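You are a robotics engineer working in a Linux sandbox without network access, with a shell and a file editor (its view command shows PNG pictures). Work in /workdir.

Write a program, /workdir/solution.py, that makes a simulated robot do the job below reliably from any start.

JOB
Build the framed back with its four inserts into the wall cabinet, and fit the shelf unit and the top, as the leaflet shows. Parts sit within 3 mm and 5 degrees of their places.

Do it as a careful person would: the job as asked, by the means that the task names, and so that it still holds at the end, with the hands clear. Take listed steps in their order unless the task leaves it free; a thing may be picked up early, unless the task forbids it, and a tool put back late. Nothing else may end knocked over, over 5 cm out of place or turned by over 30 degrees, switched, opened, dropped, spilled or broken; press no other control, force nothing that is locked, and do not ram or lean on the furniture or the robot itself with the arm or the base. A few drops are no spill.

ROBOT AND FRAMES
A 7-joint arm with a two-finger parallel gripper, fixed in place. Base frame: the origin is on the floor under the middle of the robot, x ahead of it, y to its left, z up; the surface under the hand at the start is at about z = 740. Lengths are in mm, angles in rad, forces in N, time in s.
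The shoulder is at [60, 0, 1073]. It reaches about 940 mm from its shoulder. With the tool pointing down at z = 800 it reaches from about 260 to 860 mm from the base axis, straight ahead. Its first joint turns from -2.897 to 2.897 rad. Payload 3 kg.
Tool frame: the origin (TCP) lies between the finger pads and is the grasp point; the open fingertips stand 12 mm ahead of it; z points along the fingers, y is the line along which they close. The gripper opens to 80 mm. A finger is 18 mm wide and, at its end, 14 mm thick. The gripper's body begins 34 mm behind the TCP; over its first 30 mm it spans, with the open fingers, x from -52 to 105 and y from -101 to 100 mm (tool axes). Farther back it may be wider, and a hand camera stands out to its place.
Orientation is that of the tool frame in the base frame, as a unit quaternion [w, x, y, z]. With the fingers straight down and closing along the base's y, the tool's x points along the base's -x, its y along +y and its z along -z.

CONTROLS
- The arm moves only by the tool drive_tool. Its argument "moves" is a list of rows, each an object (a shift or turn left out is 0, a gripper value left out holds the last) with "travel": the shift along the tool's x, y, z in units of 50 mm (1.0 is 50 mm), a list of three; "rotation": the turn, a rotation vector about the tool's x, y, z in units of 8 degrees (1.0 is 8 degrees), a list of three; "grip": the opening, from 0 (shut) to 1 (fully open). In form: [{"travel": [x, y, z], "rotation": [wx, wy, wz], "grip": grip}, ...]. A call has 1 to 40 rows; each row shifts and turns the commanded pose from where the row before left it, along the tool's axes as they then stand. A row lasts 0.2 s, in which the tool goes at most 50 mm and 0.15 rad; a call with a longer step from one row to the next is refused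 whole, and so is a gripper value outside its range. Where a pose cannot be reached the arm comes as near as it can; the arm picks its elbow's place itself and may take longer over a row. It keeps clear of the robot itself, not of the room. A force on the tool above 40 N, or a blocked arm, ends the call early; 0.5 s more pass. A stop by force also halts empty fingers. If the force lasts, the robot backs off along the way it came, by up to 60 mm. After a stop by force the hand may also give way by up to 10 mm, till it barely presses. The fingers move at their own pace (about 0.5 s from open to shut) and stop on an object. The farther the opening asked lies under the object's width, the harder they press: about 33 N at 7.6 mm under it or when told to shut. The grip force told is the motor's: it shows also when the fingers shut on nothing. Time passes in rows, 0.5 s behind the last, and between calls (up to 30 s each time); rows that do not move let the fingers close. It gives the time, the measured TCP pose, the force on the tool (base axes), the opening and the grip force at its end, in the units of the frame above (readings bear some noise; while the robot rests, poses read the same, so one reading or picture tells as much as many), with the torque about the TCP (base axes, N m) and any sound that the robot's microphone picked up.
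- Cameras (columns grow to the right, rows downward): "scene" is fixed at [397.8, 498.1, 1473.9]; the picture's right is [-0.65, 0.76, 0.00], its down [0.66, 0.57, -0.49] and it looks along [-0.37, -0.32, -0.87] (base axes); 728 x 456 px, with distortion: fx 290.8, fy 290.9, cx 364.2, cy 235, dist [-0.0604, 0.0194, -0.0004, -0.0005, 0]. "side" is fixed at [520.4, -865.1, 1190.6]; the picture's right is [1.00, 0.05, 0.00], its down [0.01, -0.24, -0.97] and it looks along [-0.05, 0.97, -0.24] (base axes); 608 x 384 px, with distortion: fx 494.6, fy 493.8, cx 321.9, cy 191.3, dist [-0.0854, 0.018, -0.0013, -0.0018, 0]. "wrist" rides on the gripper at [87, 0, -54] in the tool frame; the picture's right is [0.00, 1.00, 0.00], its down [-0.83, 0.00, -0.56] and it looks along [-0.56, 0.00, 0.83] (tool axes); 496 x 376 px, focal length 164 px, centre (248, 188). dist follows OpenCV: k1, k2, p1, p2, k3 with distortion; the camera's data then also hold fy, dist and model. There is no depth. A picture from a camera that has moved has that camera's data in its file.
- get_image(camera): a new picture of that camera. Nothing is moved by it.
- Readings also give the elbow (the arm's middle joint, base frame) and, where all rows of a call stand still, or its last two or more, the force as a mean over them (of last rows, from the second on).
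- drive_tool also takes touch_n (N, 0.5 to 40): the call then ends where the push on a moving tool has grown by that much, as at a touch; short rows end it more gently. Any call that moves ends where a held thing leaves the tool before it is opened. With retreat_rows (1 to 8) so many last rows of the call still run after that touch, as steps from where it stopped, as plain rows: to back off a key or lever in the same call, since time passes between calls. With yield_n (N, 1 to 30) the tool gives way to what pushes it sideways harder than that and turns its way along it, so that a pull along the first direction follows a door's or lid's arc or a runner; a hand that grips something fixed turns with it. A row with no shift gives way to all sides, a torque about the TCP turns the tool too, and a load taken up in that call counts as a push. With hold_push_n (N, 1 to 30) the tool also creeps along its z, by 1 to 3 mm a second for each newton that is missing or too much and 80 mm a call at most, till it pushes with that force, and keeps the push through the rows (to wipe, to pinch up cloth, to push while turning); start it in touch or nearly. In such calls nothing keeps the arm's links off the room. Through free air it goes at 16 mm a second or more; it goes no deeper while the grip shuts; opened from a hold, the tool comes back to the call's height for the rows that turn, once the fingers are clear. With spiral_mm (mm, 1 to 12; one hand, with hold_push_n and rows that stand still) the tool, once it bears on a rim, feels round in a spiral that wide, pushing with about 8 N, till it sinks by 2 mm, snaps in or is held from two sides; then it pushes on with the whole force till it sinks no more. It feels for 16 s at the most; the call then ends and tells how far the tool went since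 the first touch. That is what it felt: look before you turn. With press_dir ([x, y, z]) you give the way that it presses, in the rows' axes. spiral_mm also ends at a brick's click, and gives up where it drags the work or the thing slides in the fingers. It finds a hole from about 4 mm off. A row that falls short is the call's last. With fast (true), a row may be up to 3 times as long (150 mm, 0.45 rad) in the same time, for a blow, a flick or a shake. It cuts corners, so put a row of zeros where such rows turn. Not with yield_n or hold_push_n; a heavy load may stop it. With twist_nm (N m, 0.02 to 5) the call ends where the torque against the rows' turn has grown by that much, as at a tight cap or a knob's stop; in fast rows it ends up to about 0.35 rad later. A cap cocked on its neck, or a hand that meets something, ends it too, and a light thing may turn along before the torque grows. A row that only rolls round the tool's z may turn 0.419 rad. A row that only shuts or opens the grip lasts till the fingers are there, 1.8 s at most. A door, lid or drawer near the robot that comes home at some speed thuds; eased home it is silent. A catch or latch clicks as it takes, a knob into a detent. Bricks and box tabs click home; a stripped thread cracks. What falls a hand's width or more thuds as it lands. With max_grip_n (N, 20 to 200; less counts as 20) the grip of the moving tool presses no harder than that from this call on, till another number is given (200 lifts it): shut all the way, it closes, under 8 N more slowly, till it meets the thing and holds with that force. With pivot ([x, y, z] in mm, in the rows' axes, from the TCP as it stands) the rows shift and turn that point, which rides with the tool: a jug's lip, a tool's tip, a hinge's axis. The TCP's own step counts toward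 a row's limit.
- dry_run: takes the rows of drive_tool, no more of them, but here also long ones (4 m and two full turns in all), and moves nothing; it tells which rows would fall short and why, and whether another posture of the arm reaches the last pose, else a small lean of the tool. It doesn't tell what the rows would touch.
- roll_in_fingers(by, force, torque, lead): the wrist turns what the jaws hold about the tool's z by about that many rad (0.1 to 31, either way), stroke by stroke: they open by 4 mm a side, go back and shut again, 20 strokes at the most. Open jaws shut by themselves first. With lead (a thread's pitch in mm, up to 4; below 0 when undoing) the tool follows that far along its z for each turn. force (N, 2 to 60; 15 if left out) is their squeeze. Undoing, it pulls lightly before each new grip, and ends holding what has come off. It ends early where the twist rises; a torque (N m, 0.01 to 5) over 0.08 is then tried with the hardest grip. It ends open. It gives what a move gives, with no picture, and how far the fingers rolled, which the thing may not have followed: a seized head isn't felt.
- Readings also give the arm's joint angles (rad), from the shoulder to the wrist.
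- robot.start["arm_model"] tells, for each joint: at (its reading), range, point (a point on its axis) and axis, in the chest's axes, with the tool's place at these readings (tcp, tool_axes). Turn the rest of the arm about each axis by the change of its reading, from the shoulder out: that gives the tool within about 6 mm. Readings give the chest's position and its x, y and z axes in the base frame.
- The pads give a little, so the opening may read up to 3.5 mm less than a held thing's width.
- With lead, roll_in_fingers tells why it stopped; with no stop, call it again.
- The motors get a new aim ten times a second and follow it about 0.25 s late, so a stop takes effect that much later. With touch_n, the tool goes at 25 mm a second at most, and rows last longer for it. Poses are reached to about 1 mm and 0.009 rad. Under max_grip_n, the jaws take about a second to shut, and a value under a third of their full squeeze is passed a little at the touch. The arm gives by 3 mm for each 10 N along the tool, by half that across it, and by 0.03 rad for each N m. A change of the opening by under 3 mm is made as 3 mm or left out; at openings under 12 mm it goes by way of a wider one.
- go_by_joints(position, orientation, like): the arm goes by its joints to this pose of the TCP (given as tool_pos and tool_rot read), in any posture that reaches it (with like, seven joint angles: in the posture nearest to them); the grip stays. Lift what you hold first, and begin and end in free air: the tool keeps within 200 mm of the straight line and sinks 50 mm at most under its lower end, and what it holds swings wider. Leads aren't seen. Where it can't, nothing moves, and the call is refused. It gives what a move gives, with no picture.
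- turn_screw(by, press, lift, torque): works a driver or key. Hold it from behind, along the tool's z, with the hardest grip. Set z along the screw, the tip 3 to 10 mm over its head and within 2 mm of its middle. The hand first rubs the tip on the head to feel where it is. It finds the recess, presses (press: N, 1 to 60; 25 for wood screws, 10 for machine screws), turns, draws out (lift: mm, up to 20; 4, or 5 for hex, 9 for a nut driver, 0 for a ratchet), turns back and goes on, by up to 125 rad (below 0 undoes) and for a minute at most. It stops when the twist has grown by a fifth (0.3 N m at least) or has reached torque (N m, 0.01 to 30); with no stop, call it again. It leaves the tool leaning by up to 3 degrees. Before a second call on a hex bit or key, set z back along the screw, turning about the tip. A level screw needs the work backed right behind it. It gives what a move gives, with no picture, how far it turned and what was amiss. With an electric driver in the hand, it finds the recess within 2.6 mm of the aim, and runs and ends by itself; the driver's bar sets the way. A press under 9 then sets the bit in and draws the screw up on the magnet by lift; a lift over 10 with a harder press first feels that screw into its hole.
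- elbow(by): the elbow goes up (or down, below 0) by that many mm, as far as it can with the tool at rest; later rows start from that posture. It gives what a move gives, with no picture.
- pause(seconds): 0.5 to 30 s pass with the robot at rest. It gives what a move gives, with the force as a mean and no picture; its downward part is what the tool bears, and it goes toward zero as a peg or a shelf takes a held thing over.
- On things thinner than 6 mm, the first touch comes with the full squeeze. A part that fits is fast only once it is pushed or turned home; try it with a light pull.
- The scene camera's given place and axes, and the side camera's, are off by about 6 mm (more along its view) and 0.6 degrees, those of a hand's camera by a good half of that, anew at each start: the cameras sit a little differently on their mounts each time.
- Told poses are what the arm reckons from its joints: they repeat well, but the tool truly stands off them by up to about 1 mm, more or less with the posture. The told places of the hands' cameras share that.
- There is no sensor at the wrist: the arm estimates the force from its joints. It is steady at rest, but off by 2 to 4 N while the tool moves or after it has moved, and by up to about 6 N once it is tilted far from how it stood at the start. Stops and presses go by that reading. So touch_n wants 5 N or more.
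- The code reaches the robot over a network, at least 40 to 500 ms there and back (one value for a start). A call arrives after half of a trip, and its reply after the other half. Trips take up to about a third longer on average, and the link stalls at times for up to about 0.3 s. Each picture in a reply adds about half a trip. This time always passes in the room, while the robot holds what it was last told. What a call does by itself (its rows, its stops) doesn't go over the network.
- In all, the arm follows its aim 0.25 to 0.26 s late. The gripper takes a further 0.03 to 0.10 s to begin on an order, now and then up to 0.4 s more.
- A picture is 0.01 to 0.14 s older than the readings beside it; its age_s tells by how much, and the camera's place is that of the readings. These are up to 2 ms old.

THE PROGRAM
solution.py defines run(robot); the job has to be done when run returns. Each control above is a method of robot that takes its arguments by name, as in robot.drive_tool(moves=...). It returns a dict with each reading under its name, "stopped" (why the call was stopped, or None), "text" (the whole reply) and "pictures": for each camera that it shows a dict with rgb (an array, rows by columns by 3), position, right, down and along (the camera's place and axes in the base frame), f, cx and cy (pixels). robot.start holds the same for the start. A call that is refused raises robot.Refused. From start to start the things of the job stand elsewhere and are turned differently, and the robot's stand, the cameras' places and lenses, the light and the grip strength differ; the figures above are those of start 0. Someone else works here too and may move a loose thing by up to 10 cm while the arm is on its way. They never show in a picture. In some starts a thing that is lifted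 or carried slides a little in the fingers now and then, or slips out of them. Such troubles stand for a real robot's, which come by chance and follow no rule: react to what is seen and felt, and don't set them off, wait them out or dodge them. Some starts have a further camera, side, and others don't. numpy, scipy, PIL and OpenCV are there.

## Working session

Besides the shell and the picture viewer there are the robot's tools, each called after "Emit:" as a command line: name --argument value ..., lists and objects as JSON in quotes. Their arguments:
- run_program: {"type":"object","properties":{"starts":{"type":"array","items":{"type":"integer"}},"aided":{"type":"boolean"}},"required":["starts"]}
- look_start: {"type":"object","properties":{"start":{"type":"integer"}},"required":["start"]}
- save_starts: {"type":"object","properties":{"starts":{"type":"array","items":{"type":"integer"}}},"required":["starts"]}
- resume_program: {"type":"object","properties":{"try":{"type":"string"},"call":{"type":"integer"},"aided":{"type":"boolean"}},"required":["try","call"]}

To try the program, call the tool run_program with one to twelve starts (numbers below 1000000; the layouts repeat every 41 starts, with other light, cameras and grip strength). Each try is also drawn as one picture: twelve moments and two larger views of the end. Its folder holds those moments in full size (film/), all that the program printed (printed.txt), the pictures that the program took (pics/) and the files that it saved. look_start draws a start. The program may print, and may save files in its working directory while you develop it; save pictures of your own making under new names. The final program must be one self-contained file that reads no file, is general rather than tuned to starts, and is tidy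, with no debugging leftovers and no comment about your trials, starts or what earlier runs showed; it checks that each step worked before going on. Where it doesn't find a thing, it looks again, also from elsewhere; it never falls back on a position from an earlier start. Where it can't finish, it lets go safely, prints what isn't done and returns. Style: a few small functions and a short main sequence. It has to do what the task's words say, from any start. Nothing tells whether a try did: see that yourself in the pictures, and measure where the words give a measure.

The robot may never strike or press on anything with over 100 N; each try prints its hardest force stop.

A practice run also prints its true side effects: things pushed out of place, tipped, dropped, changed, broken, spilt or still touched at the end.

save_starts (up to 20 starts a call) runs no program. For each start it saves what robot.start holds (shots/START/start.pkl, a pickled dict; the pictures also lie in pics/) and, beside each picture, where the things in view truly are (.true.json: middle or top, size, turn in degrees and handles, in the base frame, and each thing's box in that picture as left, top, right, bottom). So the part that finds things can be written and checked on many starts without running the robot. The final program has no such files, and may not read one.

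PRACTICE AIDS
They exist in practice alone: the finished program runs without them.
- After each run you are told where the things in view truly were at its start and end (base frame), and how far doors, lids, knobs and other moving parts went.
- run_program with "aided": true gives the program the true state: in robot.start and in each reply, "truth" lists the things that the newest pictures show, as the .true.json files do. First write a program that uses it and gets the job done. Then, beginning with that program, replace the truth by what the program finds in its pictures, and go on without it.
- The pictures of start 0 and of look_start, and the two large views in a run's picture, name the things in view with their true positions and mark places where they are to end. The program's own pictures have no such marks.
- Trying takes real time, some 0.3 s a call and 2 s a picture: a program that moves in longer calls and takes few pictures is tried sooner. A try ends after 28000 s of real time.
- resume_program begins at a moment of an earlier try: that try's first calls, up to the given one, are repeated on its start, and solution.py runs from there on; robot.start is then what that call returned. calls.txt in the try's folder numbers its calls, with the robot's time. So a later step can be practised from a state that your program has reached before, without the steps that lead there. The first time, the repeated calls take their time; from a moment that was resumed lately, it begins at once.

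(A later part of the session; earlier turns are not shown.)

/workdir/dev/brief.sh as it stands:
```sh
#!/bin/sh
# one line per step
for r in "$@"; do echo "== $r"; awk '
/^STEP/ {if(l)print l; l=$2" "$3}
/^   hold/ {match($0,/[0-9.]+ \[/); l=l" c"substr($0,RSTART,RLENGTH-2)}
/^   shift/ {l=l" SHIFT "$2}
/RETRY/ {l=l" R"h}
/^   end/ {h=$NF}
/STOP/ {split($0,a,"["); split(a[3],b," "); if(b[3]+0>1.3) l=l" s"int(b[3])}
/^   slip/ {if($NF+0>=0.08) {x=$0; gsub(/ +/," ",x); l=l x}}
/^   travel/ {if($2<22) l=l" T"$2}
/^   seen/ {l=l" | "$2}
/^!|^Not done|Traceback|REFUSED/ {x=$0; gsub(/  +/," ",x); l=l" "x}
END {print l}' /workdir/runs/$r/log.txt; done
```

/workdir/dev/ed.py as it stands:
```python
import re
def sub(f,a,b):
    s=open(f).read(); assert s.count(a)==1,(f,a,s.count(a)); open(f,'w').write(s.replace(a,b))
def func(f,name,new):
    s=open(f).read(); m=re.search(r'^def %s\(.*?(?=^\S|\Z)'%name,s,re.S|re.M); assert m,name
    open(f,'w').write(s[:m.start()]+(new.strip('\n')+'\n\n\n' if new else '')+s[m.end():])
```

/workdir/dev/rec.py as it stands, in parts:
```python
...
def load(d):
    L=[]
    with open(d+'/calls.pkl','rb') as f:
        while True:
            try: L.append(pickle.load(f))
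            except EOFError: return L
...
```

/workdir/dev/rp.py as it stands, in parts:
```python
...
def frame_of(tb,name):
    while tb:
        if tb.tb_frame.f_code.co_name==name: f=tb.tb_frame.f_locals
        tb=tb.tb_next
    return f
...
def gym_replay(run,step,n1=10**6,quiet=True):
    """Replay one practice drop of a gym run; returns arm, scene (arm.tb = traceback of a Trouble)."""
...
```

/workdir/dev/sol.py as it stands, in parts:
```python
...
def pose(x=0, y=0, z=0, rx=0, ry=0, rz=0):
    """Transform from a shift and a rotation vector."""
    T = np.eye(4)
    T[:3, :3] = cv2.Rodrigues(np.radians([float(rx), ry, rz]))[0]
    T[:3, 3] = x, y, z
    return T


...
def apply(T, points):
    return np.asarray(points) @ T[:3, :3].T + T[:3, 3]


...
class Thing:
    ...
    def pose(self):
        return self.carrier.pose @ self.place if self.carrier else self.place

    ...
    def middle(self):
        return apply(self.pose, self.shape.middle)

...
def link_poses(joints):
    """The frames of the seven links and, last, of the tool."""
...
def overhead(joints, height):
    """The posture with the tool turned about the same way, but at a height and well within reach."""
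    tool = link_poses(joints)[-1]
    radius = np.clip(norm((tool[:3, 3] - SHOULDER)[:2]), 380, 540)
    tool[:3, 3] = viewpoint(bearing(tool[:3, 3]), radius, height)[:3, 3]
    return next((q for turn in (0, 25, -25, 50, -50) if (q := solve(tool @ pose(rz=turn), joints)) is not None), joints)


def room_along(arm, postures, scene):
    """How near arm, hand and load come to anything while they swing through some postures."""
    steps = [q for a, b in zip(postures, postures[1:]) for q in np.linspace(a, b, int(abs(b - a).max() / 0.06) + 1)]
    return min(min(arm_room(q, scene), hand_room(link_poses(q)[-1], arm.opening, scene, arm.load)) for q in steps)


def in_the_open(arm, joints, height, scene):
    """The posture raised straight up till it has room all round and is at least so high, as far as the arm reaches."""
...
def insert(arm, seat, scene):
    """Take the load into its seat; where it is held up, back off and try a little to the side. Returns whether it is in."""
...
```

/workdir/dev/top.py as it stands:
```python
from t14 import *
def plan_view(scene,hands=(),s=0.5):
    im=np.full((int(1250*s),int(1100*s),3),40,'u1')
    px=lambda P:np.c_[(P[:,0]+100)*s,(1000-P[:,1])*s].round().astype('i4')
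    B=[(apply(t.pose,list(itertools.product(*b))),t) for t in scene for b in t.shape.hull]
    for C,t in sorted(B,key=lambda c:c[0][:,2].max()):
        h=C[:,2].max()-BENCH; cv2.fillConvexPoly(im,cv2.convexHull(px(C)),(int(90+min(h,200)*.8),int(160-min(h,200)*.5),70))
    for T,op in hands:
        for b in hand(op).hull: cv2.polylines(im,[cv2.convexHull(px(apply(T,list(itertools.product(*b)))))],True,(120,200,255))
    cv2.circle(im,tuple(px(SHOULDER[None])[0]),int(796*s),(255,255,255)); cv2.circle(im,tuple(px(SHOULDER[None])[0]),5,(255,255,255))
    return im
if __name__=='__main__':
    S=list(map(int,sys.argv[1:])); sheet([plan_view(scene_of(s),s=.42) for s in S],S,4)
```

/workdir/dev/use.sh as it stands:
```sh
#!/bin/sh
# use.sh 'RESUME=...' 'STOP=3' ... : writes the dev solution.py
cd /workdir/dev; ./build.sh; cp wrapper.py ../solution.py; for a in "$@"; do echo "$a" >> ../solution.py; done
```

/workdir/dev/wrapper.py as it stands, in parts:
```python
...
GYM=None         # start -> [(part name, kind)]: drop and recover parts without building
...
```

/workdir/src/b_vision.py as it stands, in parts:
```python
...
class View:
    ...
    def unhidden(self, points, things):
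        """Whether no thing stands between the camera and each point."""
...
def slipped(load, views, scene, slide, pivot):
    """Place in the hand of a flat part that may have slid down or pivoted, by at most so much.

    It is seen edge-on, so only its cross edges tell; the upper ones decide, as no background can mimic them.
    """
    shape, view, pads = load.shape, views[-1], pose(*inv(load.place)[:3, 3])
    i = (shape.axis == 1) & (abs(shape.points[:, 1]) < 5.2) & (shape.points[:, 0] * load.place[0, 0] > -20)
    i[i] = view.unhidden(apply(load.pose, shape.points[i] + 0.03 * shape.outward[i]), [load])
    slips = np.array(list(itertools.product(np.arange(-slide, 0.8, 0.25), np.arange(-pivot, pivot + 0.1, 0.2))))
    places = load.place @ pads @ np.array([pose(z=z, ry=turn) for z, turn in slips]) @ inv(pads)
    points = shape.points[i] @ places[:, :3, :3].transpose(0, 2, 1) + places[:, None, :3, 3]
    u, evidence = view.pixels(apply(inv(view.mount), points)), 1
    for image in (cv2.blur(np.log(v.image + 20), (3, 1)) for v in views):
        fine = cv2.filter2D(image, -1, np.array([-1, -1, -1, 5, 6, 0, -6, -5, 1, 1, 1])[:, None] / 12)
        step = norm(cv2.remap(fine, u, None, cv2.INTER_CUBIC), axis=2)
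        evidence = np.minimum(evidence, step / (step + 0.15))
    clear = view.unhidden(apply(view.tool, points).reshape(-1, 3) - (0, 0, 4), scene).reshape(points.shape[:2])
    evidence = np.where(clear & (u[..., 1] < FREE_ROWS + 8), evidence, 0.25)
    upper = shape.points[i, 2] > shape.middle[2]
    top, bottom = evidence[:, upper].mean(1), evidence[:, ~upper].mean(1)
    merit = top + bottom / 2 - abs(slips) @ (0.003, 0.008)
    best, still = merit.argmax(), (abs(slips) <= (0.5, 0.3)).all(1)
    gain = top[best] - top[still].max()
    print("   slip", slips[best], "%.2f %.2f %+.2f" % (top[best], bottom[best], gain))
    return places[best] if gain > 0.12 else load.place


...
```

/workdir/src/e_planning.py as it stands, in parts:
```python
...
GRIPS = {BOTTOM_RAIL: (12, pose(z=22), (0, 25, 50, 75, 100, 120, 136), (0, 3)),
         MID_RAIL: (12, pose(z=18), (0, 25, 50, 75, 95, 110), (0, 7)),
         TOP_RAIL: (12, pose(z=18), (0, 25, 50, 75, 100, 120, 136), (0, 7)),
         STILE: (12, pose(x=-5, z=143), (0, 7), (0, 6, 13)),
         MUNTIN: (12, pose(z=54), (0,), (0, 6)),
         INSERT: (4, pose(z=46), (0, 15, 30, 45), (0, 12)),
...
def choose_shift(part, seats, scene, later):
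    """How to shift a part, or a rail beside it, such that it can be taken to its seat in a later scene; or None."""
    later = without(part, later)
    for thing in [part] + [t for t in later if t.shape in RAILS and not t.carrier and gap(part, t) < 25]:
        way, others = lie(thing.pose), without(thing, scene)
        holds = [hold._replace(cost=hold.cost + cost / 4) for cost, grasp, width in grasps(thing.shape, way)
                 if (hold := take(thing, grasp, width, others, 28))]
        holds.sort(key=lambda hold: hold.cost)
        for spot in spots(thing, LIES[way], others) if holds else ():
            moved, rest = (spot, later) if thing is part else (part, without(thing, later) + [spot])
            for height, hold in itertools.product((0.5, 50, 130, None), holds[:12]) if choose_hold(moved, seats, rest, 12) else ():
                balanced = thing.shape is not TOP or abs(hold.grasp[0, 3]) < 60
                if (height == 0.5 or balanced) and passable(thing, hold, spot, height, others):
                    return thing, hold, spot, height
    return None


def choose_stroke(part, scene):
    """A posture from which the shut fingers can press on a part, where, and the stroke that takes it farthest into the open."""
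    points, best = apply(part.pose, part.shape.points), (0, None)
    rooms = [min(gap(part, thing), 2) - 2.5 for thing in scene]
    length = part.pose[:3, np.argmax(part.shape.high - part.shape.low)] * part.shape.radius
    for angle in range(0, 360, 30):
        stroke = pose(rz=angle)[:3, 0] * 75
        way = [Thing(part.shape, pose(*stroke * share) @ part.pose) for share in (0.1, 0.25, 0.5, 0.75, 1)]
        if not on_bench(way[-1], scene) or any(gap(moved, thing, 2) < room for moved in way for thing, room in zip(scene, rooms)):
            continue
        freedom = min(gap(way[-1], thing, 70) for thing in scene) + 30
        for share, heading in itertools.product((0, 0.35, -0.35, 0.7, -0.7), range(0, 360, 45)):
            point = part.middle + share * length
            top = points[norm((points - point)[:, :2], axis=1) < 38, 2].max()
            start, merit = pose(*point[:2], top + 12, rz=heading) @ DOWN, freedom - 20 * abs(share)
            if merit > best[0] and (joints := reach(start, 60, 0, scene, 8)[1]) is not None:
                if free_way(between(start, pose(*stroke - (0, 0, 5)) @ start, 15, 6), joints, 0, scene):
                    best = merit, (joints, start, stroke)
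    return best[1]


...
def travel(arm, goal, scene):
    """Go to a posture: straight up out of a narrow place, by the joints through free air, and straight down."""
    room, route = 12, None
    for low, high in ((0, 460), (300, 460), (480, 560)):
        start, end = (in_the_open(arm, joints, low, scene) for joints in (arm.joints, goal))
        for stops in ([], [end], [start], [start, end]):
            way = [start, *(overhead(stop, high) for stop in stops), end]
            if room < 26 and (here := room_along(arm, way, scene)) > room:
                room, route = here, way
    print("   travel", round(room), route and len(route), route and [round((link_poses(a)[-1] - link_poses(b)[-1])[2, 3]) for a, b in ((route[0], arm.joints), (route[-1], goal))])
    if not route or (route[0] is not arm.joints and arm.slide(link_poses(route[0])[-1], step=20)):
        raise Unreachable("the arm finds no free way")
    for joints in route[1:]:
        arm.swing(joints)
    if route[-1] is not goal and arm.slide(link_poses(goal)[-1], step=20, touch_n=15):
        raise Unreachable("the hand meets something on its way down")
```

View /workdir/tmp/a.png

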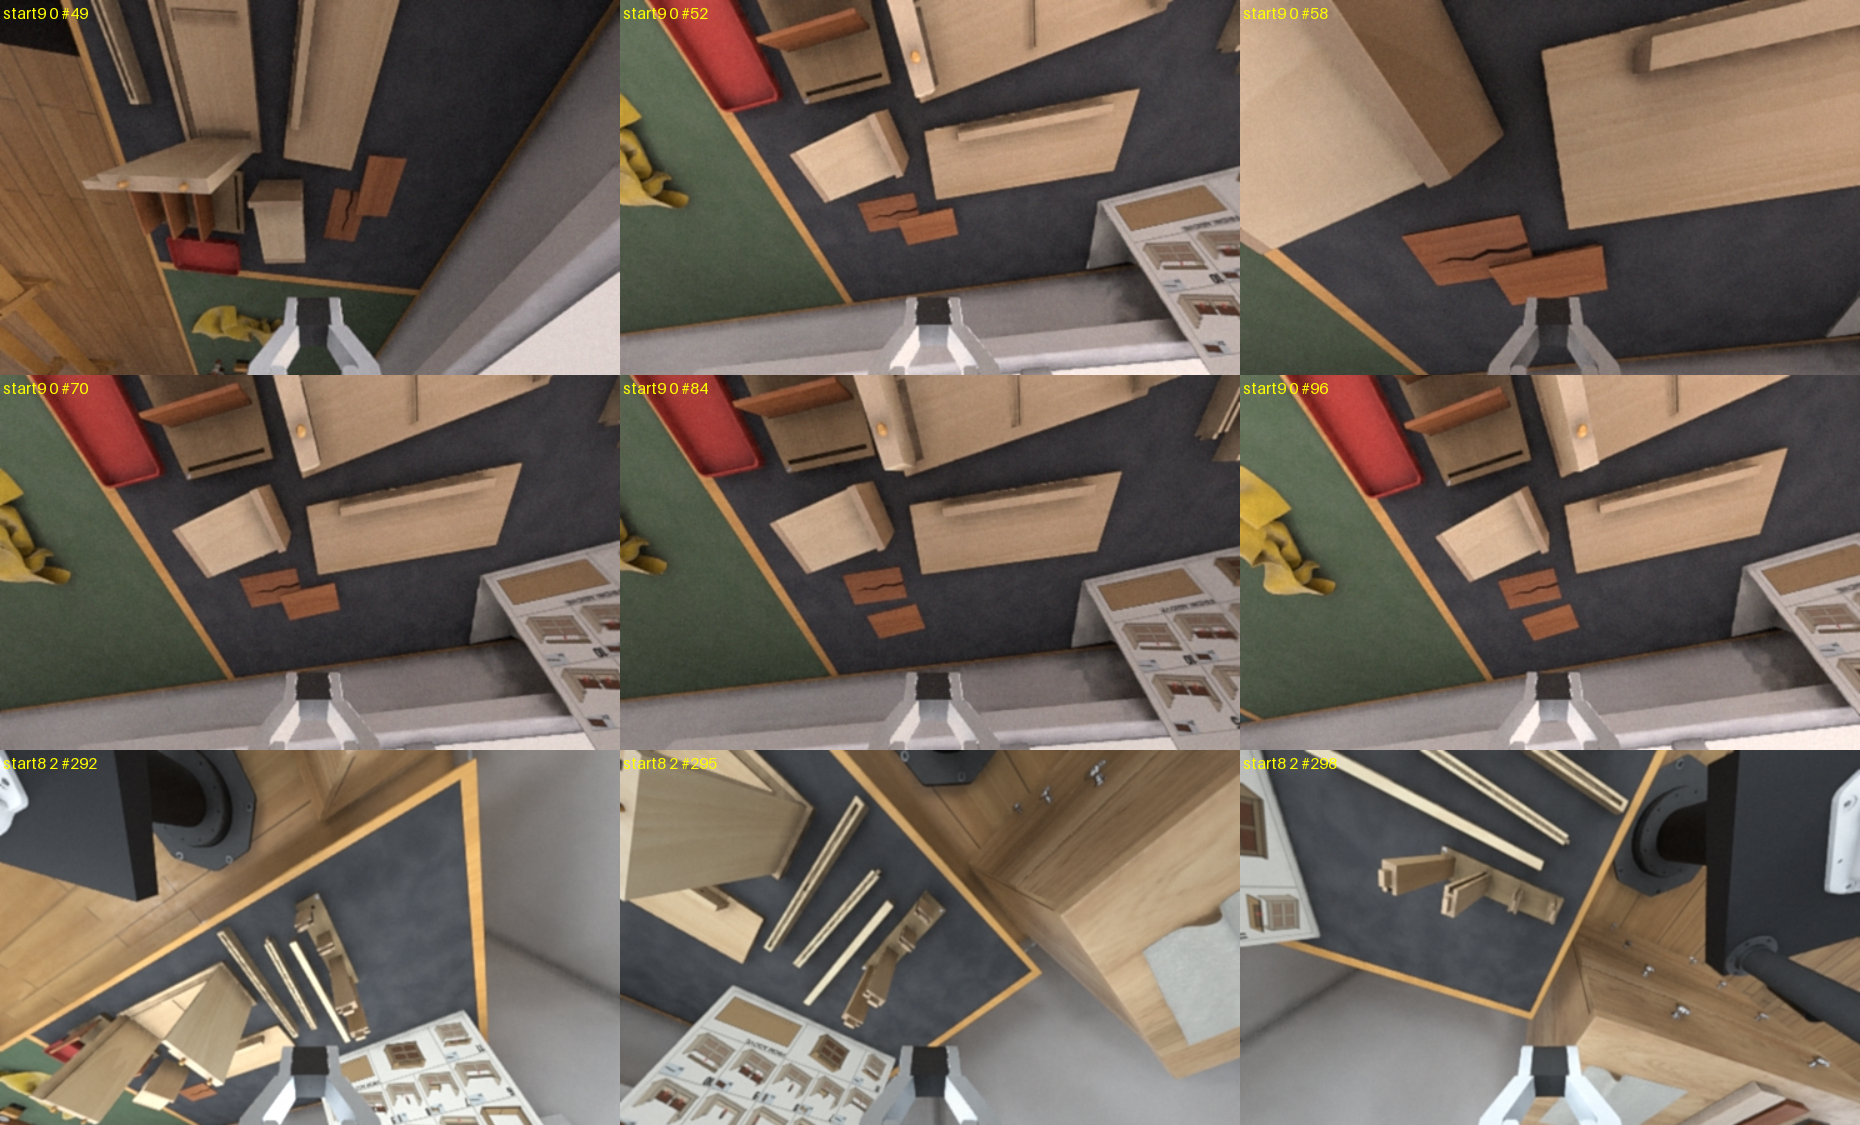

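```bash
cd /workdir/dev && cat > t87.py <<'EOF'
from rp import *
a,sc=gym_replay('032_start7',0); f=frame_of(a.tb,'travel')
print('now',a.joints,'goal',f['goal'],link_poses(f['goal'])[-1][:3,3])
for low in (0,300,480):
    s,e=(in_the_open(a,q,low,sc) for q in (a.joints,f['goal']))
    print(low,[ (link_poses(q)[-1][:3,3].round(),round(room_along(a,[q,q],sc)),link_poses(q)[3][:3,3].round()) for q in (s,e)])
    for st in ([],[e],[s],[s,e]): print('   ',round(room_along(a,[s,*(overhead(x,460) for x in st),e],sc)))
EOF
python3 t87.py
```

```text
now [ 0.21  0.08  0.14  1.9   0.36  0.86 -3.44] goal [ 0.75  0.55  0.77  1.96 -0.64  1.02 -3.62] [148.53 575.94 891.53]
0 [(array([ 649.,  251., 1140.]), 40, array([ 161.,   33., 1382.])), (array([149., 576., 892.]), 12, array([ 179.,  188., 1312.]))]
    -7
    12
    4
    12
300 [(array([ 649.,  251., 1140.]), 40, array([ 161.,   33., 1382.])), (array([149., 576., 892.]), 12, array([ 179.,  188., 1312.]))]
    -7
    12
    4
    12
480 [(array([ 649.,  251., 1220.]), 40, array([ 153.,   31., 1384.])), (array([149., 576., 892.]), 12, array([ 179.,  188., 1312.]))]
    3
    12
    4
    12trouble the arm finds no free way
```

```bash
cd /workdir/src && cat > /tmp/e11.py <<'EOF'
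import sys; sys.path.insert(0,'/workdir/dev')
from ed import *
sub('e_planning.py','room, route = 12, None','room, route = 5, None')
sub('b_vision.py','''    i[i] = view.unhidden(apply(load.pose, shape.points[i] + 0.03 * shape.outward[i]), [load])
''','''    i[i] = view.unhidden(apply(load.pose, shape.points[i] + 0.03 * shape.outward[i]), [load])
    upper = shape.points[i, 2] > shape.middle[2]
    if upper.all() or not upper.any():
        return load.place
''')
sub('b_vision.py','''    upper = shape.points[i, 2] > shape.middle[2]
    top, bottom''','''    top, bottom''')
sub('e_planning.py','''    """How to shift a part, or a rail beside it, such''','''    """How to shift a part, or one beside it, such''')
sub('e_planning.py','if t.shape in RAILS and not t.carrier and gap(part, t) < 25]','if t.shape in GRIPS and not t.carrier and gap(part, t) < 25]')
sub('e_planning.py','''    for angle in range(0, 360, 30):
        stroke = pose(rz=angle)[:3, 0] * 75
''','''    for angle, far in itertools.product(range(0, 360, 30), (75, 35)):
        stroke = pose(rz=angle)[:3, 0] * far
''')
sub('e_planning.py','''        freedom = min(gap(way[-1], thing, 70) for thing in scene) + 30
''','''        freedom = min(gap(way[-1], thing, 40) for thing in scene) + 150 - max(700, norm((way[-1].middle - SHOULDER)[:2])) / 8
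''')
EOF
python3 /tmp/e11.py && cd .. && mkdir -p bak/src_run033 && cp src/*.py bak/src_run033/ && dev/use.sh && python3 -c "import sys; sys.path.insert(0,'dev'); import sol"
```

```text
(no output)
```

Emit:
run_program --starts '[205,206,207,210,211,213,215,217,220,221,223,224]'

```text
start 205: the program ran to its end; ended at 960 s after 566 calls; force stops 0; side effects: none; picture: runs/033_start205/film.png
truly, at the start (base frame, mm): 
truly, at the end (base frame, mm): wall cabinet carcass middle [414.0, 240.0, 847.0], turned -45.0 degrees; long rail middle [381.0, 208.0, 762.0], turned -45.0 degrees; long rail middle [381.0, 208.0, 936.0], turned 135.0 degrees; tenoned rail middle [381.0, 208.0, 849.0], turned -45.0 degrees; long stile middle [474.0, 114.0, 849.0], turned -46.0 degrees; short muntin middle [381.0, 208.0, 892.0], turned -45.0 degrees; long stile middle [288.0, 302.0, 849.0], turned 136.0 degrees; short muntin middle [381.0, 208.0, 806.0], turned -45.0 degrees; cherry insert middle [335.0, 254.0, 805.0], turned -45.0 degrees; cherry insert middle [427.0, 161.0, 805.0], turned 135.0 degrees; cherry insert middle [335.0, 254.0, 891.0], turned -45.0 degrees; cherry insert middle [426.0, 162.0, 891.0], turned 135.0 degrees; shelf unit middle [465.0, 197.0, 798.0], turned -45.0 degrees; cabinet top board middle [414.0, 240.0, 964.0], turned -45.0 degrees
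! end
real 1323 s, waiting 1032 s, 566 calls

start 206: the program ran to its end; ended at 960 s after 561 calls; force stops 0; side effects: none; picture: runs/033_start206/film.png
truly, at the start (base frame, mm): wall cabinet carcass middle [329.0, 315.0, 847.0], turned -38.0 degrees; long rail middle [286.0, 548.0, 755.0], turned 48.0 degrees; long rail middle [172.0, 603.0, 755.0], turned 48.0 degrees; tenoned rail middle [219.0, 574.0, 754.0], turned 45.0 degrees; long stile middle [119.0, 617.0, 828.0], turned 135.0 degrees; short muntin middle [42.0, 540.0, 785.0], turned -45.0 degrees; long stile middle [157.0, 655.0, 828.0], turned -45.0 degrees; short muntin middle [81.0, 578.0, 785.0], turned -45.0 degrees; cherry insert middle [588.0, 204.0, 777.0], turned -45.0 degrees; cherry insert middle [553.0, 168.0, 777.0], turned -45.0 degrees; cherry insert middle [518.0, 133.0, 777.0], turned -45.0 degrees; cherry insert middle [482.0, 98.0, 777.0], turned -45.0 degrees; shelf unit middle [733.0, 236.0, 788.0], turned 13.0 degrees; cabinet top board middle [554.0, 486.0, 759.0], turned 83.0 degrees; scrap tray middle [635.0, 48.0, 751.0], turned -45.0 degrees
truly, at the end (base frame, mm): wall cabinet carcass middle [329.0, 315.0, 847.0], turned -38.0 degrees; long rail middle [300.0, 279.0, 762.0], turned -38.0 degrees; long rail middle [300.0, 279.0, 936.0], turned 142.0 degrees; tenoned rail middle [300.0, 279.0, 849.0], turned -38.0 degrees; long stile middle [196.0, 360.0, 849.0], turned 143.0 degrees; short muntin middle [300.0, 279.0, 892.0], turned -38.0 degrees; long stile middle [404.0, 197.0, 849.0], turned -38.0 degrees; short muntin middle [300.0, 279.0, 806.0], turned -38.0 degrees; cherry insert middle [248.0, 319.0, 805.0], turned 142.0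 degrees; cherry insert middle [352.0, 239.0, 805.0], turned 142.0 degrees; cherry insert middle [249.0, 319.0, 891.0], turned -38.0 degrees; cherry insert middle [351.0, 239.0, 891.0], turned 142.0 degrees; shelf unit middle [385.0, 278.0, 798.0], turned -38.0 degrees; cabinet top board middle [328.0, 315.0, 964.0], turned -38.0 degrees
! end
real 1342 s, waiting 1049 s, 561 calls

start 207: the program ran to its end; ended at 911 s after 582 calls; force stops 0; side effects: none; picture: runs/033_start207/film.png
truly, at the start (base frame, mm): 
truly, at the end (base frame, mm): wall cabinet carcass middle [537.0, 395.0, 847.0], turned -47.0 degrees; long rail middle [504.0, 364.0, 762.0], turned -47.0 degrees; long rail middle [504.0, 364.0, 936.0], turned 133.0 degrees; tenoned rail middle [505.0, 364.0, 849.0], turned -47.0 degrees; long stile middle [414.0, 460.0, 849.0], turned 135.0 degrees; short muntin middle [504.0, 364.0, 892.0], turned -46.0 degrees; long stile middle [595.0, 268.0, 849.0], turned -49.0 degrees; short muntin middle [504.0, 364.0, 806.0], turned -47.0 degrees; cherry insert middle [460.0, 411.0, 805.0], turned -47.0 degrees; cherry insert middle [550.0, 316.0, 805.0], turned 133.0 degrees; cherry insert middle [460.0, 411.0, 891.0], turned -47.0 degrees; cherry insert middle [549.0, 316.0, 891.0], turned 133.0 degrees; shelf unit middle [588.0, 350.0, 798.0], turned -47.0 degrees; cabinet top board middle [537.0, 396.0, 964.0], turned -47.0 degrees
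! end
real 1299 s, waiting 1011 s, 582 calls

start 210: the program ran to its end; ended at 1009 s after 597 calls; force stops 0; side effects: none; picture: runs/033_start210/film.png
truly, at the start (base frame, mm): 
truly, at the end (base frame, mm): wall cabinet carcass middle [336.0, 408.0, 847.0], turned 136.0 degrees; long rail middle [367.0, 441.0, 762.0], turned 136.0 degrees; long rail middle [368.0, 442.0, 936.0], turned 136.0 degrees; tenoned rail middle [368.0, 441.0, 849.0], turned -44.0 degrees; long stile middle [272.0, 533.0, 849.0], turned 136.0 degrees; short muntin middle [368.0, 441.0, 892.0], turned 136.0 degrees; long stile middle [463.0, 350.0, 849.0], turned -44.0 degrees; short muntin middle [368.0, 441.0, 806.0], turned 137.0 degrees; cherry insert middle [415.0, 397.0, 891.0], turned 136.0 degrees; cherry insert middle [321.0, 486.0, 891.0], turned -44.0 degrees; cherry insert middle [415.0, 396.0, 805.0], turned 136.0 degrees; cherry insert middle [320.0, 486.0, 805.0], turned 136.0 degrees; shelf unit middle [283.0, 449.0, 798.0], turned 136.0 degrees; cabinet top board middle [336.0, 409.0, 964.0], turned 136.0 degrees
! end
real 1369 s, waiting 1054 s, 597 calls

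start 211: the program ran to its end; ended at 997 s after 591 calls; force stops 0; side effects: none; picture: runs/033_start211/film.png
truly, at the start (base frame, mm): 
truly, at the end (base frame, mm): wall cabinet carcass middle [430.0, 418.0, 847.0], turned 115.0 degrees; long rail middle [472.0, 438.0, 762.0], turned -65.0 degrees; long rail middle [472.0, 438.0, 936.0], turned 115.0 degrees; tenoned rail middle [472.0, 438.0, 849.0], turned 116.0 degrees; long stile middle [529.0, 318.0, 849.0], turned -64.0 degrees; short muntin middle [472.0, 438.0, 892.0], turned -66.0 degrees; long stile middle [415.0, 557.0, 849.0], turned 114.0 degrees; short muntin middle [472.0, 438.0, 806.0], turned 115.0 degrees; cherry insert middle [444.0, 497.0, 805.0], turned -64.0 degrees; cherry insert middle [500.0, 379.0, 805.0], turned 115.0 degrees; cherry insert middle [444.0, 497.0, 891.0], turned -64.0 degrees; cherry insert middle [500.0, 379.0, 891.0], turned 116.0 degrees; shelf unit middle [396.0, 476.0, 798.0], turned 115.0 degrees; cabinet top board middle [431.0, 418.0, 964.0], turned 115.0 degrees
! end
real 1365 s, waiting 1090 s, 591 calls

start 213: the program ran to its end; ended at 975 s after 572 calls; force stops 0; side effects: none; picture: runs/033_start213/film.png
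truly, at the start (base frame, mm): 
truly, at the end (base frame, mm): wall cabinet carcass middle [384.0, 296.0, 847.0], turned -46.0 degrees; long rail middle [351.0, 264.0, 762.0], turned 134.0 degrees; long rail middle [351.0, 264.0, 936.0], turned 134.0 degrees; tenoned rail middle [351.0, 264.0, 849.0], turned 134.0 degrees; long stile middle [259.0, 359.0, 849.0], turned 136.0 degrees; short muntin middle [351.0, 264.0, 892.0], turned -45.0 degrees; long stile middle [443.0, 169.0, 849.0], turned -47.0 degrees; short muntin middle [351.0, 264.0, 806.0], turned -46.0 degrees; cherry insert middle [306.0, 311.0, 805.0], turned -46.0 degrees; cherry insert middle [397.0, 217.0, 805.0], turned 134.0 degrees; cherry insert middle [306.0, 311.0, 891.0], turned -46.0 degrees; cherry insert middle [396.0, 218.0, 891.0], turned 134.0 degrees; shelf unit middle [435.0, 252.0, 798.0], turned -46.0 degrees; cabinet top board middle [384.0, 297.0, 964.0], turned -46.0 degrees
! end
real 1349 s, waiting 1056 s, 572 calls

start 215: the program ran to its end; ended at 926 s after 605 calls; force stops 0; side effects: none; picture: runs/033_start215/film.png
truly, at the start (base frame, mm): wall cabinet carcass middle [380.0, 365.0, 847.0], turned -50.0 degrees; long rail middle [276.0, 543.0, 755.0], turned 41.0 degrees; long rail middle [189.0, 603.0, 755.0], turned 47.0 degrees; tenoned rail middle [247.0, 585.0, 754.0], turned 40.0 degrees; long stile middle [119.0, 617.0, 828.0], turned 135.0 degrees; short muntin middle [42.0, 540.0, 785.0], turned -45.0 degrees; long stile middle [157.0, 655.0, 828.0], turned -45.0 degrees; short muntin middle [81.0, 578.0, 785.0], turned -45.0 degrees; cherry insert middle [588.0, 204.0, 777.0], turned -45.0 degrees; cherry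 insert middle [553.0, 168.0, 777.0], turned -45.0 degrees; cherry insert middle [518.0, 133.0, 777.0], turned -45.0 degrees; cherry insert middle [482.0, 98.0, 777.0], turned -45.0 degrees; shelf unit middle [770.0, 213.0, 788.0], turned -152.0 degrees; cabinet top board middle [560.0, 522.0, 759.0], turned -29.0 degrees; scrap tray middle [635.0, 48.0, 751.0], turned -45.0 degrees
truly, at the end (base frame, mm): wall cabinet carcass middle [380.0, 365.0, 847.0], turned -50.0 degrees; long rail middle [345.0, 335.0, 762.0], turned 130.0 degrees; long rail middle [345.0, 335.0, 936.0], turned -50.0 degrees; tenoned rail middle [345.0, 335.0, 849.0], turned 130.0 degrees; long stile middle [259.0, 436.0, 849.0], turned 130.0 degrees; short muntin middle [345.0, 335.0, 892.0], turned -50.0 degrees; long stile middle [430.0, 234.0, 849.0], turned -52.0 degrees; short muntin middle [345.0, 335.0, 806.0], turned -50.0 degrees; cherry insert middle [303.0, 385.0, 805.0], turned -50.0 degrees; cherry insert middle [387.0, 285.0, 805.0], turned 130.0 degrees; cherry insert middle [303.0, 385.0, 891.0], turned -50.0 degrees; cherry insert middle [387.0, 286.0, 891.0], turned 130.0 degrees; shelf unit middle [427.0, 317.0, 798.0], turned -50.0 degrees; cabinet top board middle [380.0, 365.0, 964.0], turned -50.0 degrees
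! end
real 1334 s, waiting 1034 s, 605 calls

start 217: the program ran to its end; ended at 1006 s after 559 calls; force stops 0; side effects: none; picture: runs/033_start217/film.png
truly, at the start (base frame, mm): 
truly, at the end (base frame, mm): wall cabinet carcass middle [375.0, 348.0, 847.0], turned -40.0 degrees; long rail middle [345.0, 314.0, 762.0], turned -40.0 degrees; long rail middle [345.0, 314.0, 936.0], turned 140.0 degrees; tenoned rail middle [345.0, 314.0, 849.0], turned -40.0 degrees; long stile middle [445.0, 228.0, 849.0], turned -42.0 degrees; short muntin middle [345.0, 314.0, 892.0], turned -41.0 degrees; long stile middle [244.0, 399.0, 849.0], turned 140.0 degrees; short muntin middle [345.0, 314.0, 806.0], turned -40.0 degrees; cherry insert middle [295.0, 356.0, 805.0], turned -40.0 degrees; cherry insert middle [394.0, 272.0, 805.0], turned 140.0 degrees; cherry insert middle [295.0, 356.0, 891.0], turned -40.0 degrees; cherry insert middle [394.0, 272.0, 891.0], turned 140.0 degrees; shelf unit middle [429.0, 310.0, 798.0], turned -40.0 degrees; cabinet top board middle [375.0, 349.0, 964.0], turned -40.0 degrees; split insert middle [742.0, 358.0, 742.0], turned -45.0 degrees
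! end
real 1372 s, waiting 1085 s, 559 calls

start 220: the program ran to its end; ended at 1351 s after 662 calls; force stops 0; side effects: none; picture: runs/033_start220/film.png
truly, at the start (base frame, mm): 
truly, at the end (base frame, mm): wall cabinet carcass middle [439.0, 304.0, 847.0], turned -43.0 degrees; long rail middle [408.0, 271.0, 762.0], turned 137.0 degrees; long rail middle [408.0, 271.0, 936.0], turned 137.0 degrees; tenoned rail middle [408.0, 271.0, 849.0], turned 137.0 degrees; long stile middle [505.0, 181.0, 849.0], turned -44.0 degrees; short muntin middle [408.0, 271.0, 892.0], turned -42.0 degrees; long stile middle [311.0, 360.0, 849.0], turned 139.0 degrees; short muntin middle [408.0, 271.0, 806.0], turned -43.0 degrees; cherry insert middle [360.0, 315.0, 805.0], turned -43.0 degrees; cherry insert middle [456.0, 227.0, 805.0], turned 137.0 degrees; cherry insert middle [361.0, 315.0, 891.0], turned -43.0 degrees; cherry insert middle [456.0, 227.0, 891.0], turned 137.0 degrees; shelf unit middle [493.0, 263.0, 798.0], turned -43.0 degrees; cabinet top board middle [439.0, 304.0, 964.0], turned -43.0 degrees; split insert middle [813.0, 287.0, 742.0], turned -45.0 degrees
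! dropped top at [ 531.54  402.9  1048.72] home [598.93 426.72 758.67]
! found again top [-8.62 -2.27 18.77 -0.51  0.13 -0.45] [0.   0.01 1.  ]
! end
real 1681 s, waiting 1358 s, 662 calls

start 221: the program ran to its end; ended at 1787 s after 996 calls; force stops 0; side effects: none; picture: runs/033_start221/film.png
truly, at the start (base frame, mm): 
truly, at the end (base frame, mm): wall cabinet carcass middle [341.0, 412.0, 847.0], turned -43.0 degrees; long rail middle [309.0, 378.0, 762.0], turned 137.0 degrees; long rail middle [309.0, 379.0, 936.0], turned 137.0 degrees; tenoned rail middle [309.0, 379.0, 849.0], turned -43.0 degrees; long stile middle [213.0, 469.0, 849.0], turned 137.0 degrees; short muntin middle [309.0, 379.0, 892.0], turned -44.0 degrees; long stile middle [405.0, 288.0, 849.0], turned -44.0 degrees; short muntin middle [309.0, 379.0, 806.0], turned -43.0 degrees; cherry insert middle [261.0, 424.0, 805.0], turned -43.0 degrees; cherry insert middle [357.0, 334.0, 805.0], turned 137.0 degrees; cherry insert middle [261.0, 424.0, 891.0], turned -43.0 degrees; cherry insert middle [356.0, 335.0, 891.0], turned 137.0 degrees; shelf unit middle [394.0, 371.0, 798.0], turned -43.0 degrees; cabinet top board middle [340.0, 412.0, 964.0], turned -44.0 degrees
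! put back
! put back
! put back
! put back
! end
real 2568 s, waiting 2283 s, 996 calls

start 223: the program ran to its end; ended at 1110 s after 597 calls; force stops 0; side effects: none; picture: runs/033_start223/film.png
truly, at the start (base frame, mm): 
truly, at the end (base frame, mm): wall cabinet carcass middle [392.0, 357.0, 847.0], turned 142.0 degrees; long rail middle [421.0, 393.0, 762.0], turned -39.0 degrees; long rail middle [421.0, 394.0, 936.0], turned -39.0 degrees; tenoned rail middle [420.0, 394.0, 849.0], turned 141.0 degrees; long stile middle [318.0, 476.0, 849.0], turned 141.0 degrees; short muntin middle [421.0, 393.0, 892.0], turned 141.0 degrees; long stile middle [524.0, 311.0, 849.0], turned -39.0 degrees; short muntin middle [420.0, 393.0, 806.0], turned 141.0 degrees; cherry insert middle [472.0, 352.0, 805.0], turned 141.0 degrees; cherry insert middle [370.0, 434.0, 805.0], turned -39.0 degrees; cherry insert middle [472.0, 353.0, 891.0], turned 141.0 degrees; cherry insert middle [370.0, 434.0, 891.0], turned -39.0 degrees; shelf unit middle [336.0, 395.0, 798.0], turned 141.0 degrees; cabinet top board middle [392.0, 358.0, 964.0], turned 142.0 degrees
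! dropped bottom rail at [439.01 409.21 780.87] home [307.44 574.68 754.75]
! found again bottom rail [ -2.72  -1.99  14.31  -0.27  -0.01 179.83] [ 0. -0.  1.]
! end
real 1468 s, waiting 1181 s, 597 calls

start 224: the program ran to its end; ended at 874 s after 563 calls; force stops 0; side effects: none; picture: runs/033_start224/film.png
truly, at the start (base frame, mm): wall cabinet carcass middle [462.0, 295.0, 847.0], turned -45.0 degrees; long rail middle [417.0, 516.0, 755.0], turned 45.0 degrees; long rail middle [308.0, 576.0, 755.0], turned 41.0 degrees; tenoned rail middle [327.0, 506.0, 754.0], turned 48.0 degrees; long stile middle [225.0, 581.0, 828.0], turned 135.0 degrees; short muntin middle [148.0, 505.0, 785.0], turned -45.0 degrees; long stile middle [263.0, 619.0, 828.0], turned -45.0 degrees; short muntin middle [187.0, 543.0, 785.0], turned -45.0 degrees; cherry insert middle [694.0, 168.0, 777.0], turned -45.0 degrees; cherry insert middle [659.0, 133.0, 777.0], turned -45.0 degrees; cherry insert middle [624.0, 98.0, 777.0], turned -45.0 degrees; cherry insert middle [588.0, 62.0, 777.0], turned -45.0 degrees; shelf unit middle [809.0, 223.0, 788.0], turned -43.0 degrees; cabinet top board middle [629.0, 463.0, 759.0], turned -2.0 degrees
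truly, at the end (base frame, mm): wall cabinet carcass middle [463.0, 295.0, 847.0], turned -45.0 degrees; long rail middle [431.0, 262.0, 762.0], turned -44.0 degrees; long rail middle [431.0, 263.0, 936.0], turned 135.0 degrees; tenoned rail middle [431.0, 263.0, 849.0], turned 135.0 degrees; long stile middle [525.0, 170.0, 849.0], turned -46.0 degrees; short muntin middle [431.0, 263.0, 892.0], turned -45.0 degrees; long stile middle [337.0, 355.0, 849.0], turned 138.0 degrees; short muntin middle [431.0, 263.0, 806.0], turned -45.0 degrees; cherry insert middle [384.0, 309.0, 805.0], turned -45.0 degrees; cherry insert middle [478.0, 217.0, 805.0], turned 136.0 degrees; cherry insert middle [385.0, 308.0, 891.0], turned -45.0 degrees; cherry insert middle [477.0, 217.0, 891.0], turned 136.0 degrees; shelf unit middle [516.0, 252.0, 798.0], turned -45.0 degrees; cabinet top board middle [464.0, 295.0, 964.0], turned -45.0 degrees; split insert middle [849.0, 322.0, 742.0], turned -45.0 degrees
! end
real 1261 s, waiting 978 s, 563 calls
```

```bash
cd /workdir && ls runs/033_start205 | head -30 | tr '\n' ' '; echo; dev/brief.sh 033_start220 033_start221 033_start223 | cut -c1-330; cat runs/033_start205/printed.txt | tail -5
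```

```text
calls.pkl calls.txt film film.png log.txt pics printed.txt solution.py state115.pkl state152.pkl state187.pkl state234.pkl state28.pkl state282.pkl state335.pkl state366.pkl state399.pkl state440.pkl state481.pkl state535.pkl state566.pkl state77.pkl 
== 033_start220
0 bottom SHIFT bottom c10.5 | 0.89
1 stile c4.2 | 0.54
2 stile c3.1 | 0.42 SHIFT middle SHIFT top
3 muntin c2.5 | 0.60
4 insert c3.6 slip [ 0.75 -2.4 ] 0.67 0.75 +0.14 R152.4 | 0.53
5 insert c4.2 | 0.51
6 middle c6.2 | 0.88
7 shelf c0.0 | 0.77
8 muntin c0.0 s4 | 0.68
9 insert c1.3 | 0.41
10 insert c0.0 | 0.18
11 top c2.8 | 0.61
12 top c4.8 ! dropped top at [ 531.54 402.9 1048.72] home [598.93 426.72 758.67] ! found again top [-8.62 -2.27 18.77 -0.51 0.13 -0.45] [0. 0.01 1. ] SHIFT top c13.2 | 0.67 ! end
== 033_start221
0 bottom c2.8 | 0.83
1 stile c7.1 | 0.35
2 stile c3.1 | 0.53
3 muntin c2.5 | 0.60
4 insert c3.3 slip [ 0.75 -2. ] 0.40 0.64 +0.15 | 0.36
5 insert c3.3 | 0.39
6 middle c6.5 | 0.86
7 shelf c0.3 | 0.77
8 muntin c0.0 | 0.53
9 insert c0.3 | 0.44
10 insert c0.0 | 0.39
11 top c2.8 R8.8 | 0.71
12 top c0.6 s7 s7 R7.8 s7 s7 R7.8 s7 s7 R7.8 s7 s7 R7.7 s7 s7 R7.3 s7 s7 R7.8 s7 s7 R7.5 s7 s7 R7.8 ! put back c0.6 s7 s7 R7.4 s7 s7 R7.7 s7 s7 R7.6 s7 s7 R7.4 s7 s7 R7.5 s7 s7 R7.5 s7 s7 R7.7 s7 s7 R7.7 ! put back c0.6 s7 s7 R7.8 s7 s7 R7.6 s6 s6 R7.1 s6 s6 R7.3 s7 s7 R7.3 s7 s6 R7.5 s6 s2 R7.6 s7 s6 R7.8 ! put back c0.6 s7 s7 
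== 033_start223
0 bottom c5.8 ! dropped bottom rail at [439.01 409.21 780.87] home [307.44 574.68 754.75] ! found again bottom rail [ -2.72 -1.99 14.31 -0.27 -0.01 179.83] [ 0. -0. 1.] SHIFT bottom c3.3 | 0.90
1 stile c5.3 | 0.53
2 stile c3.1 | 0.55
3 muntin c2.5 | 0.60
4 insert c3.6 | 0.70
5 insert c5.7 | 0.45
6 middle c2.8 | 0.95
7 shelf c0.0 | 0.85
8 muntin c0.0 | 0.65
9 insert c1.5 | 0.61
10 insert c0.0 | 0.50
11 top c4.2 | 0.64
12 top c5.5 | 0.90 ! end
! end
real 1323 s, waiting 1032 s, 566 calls
```

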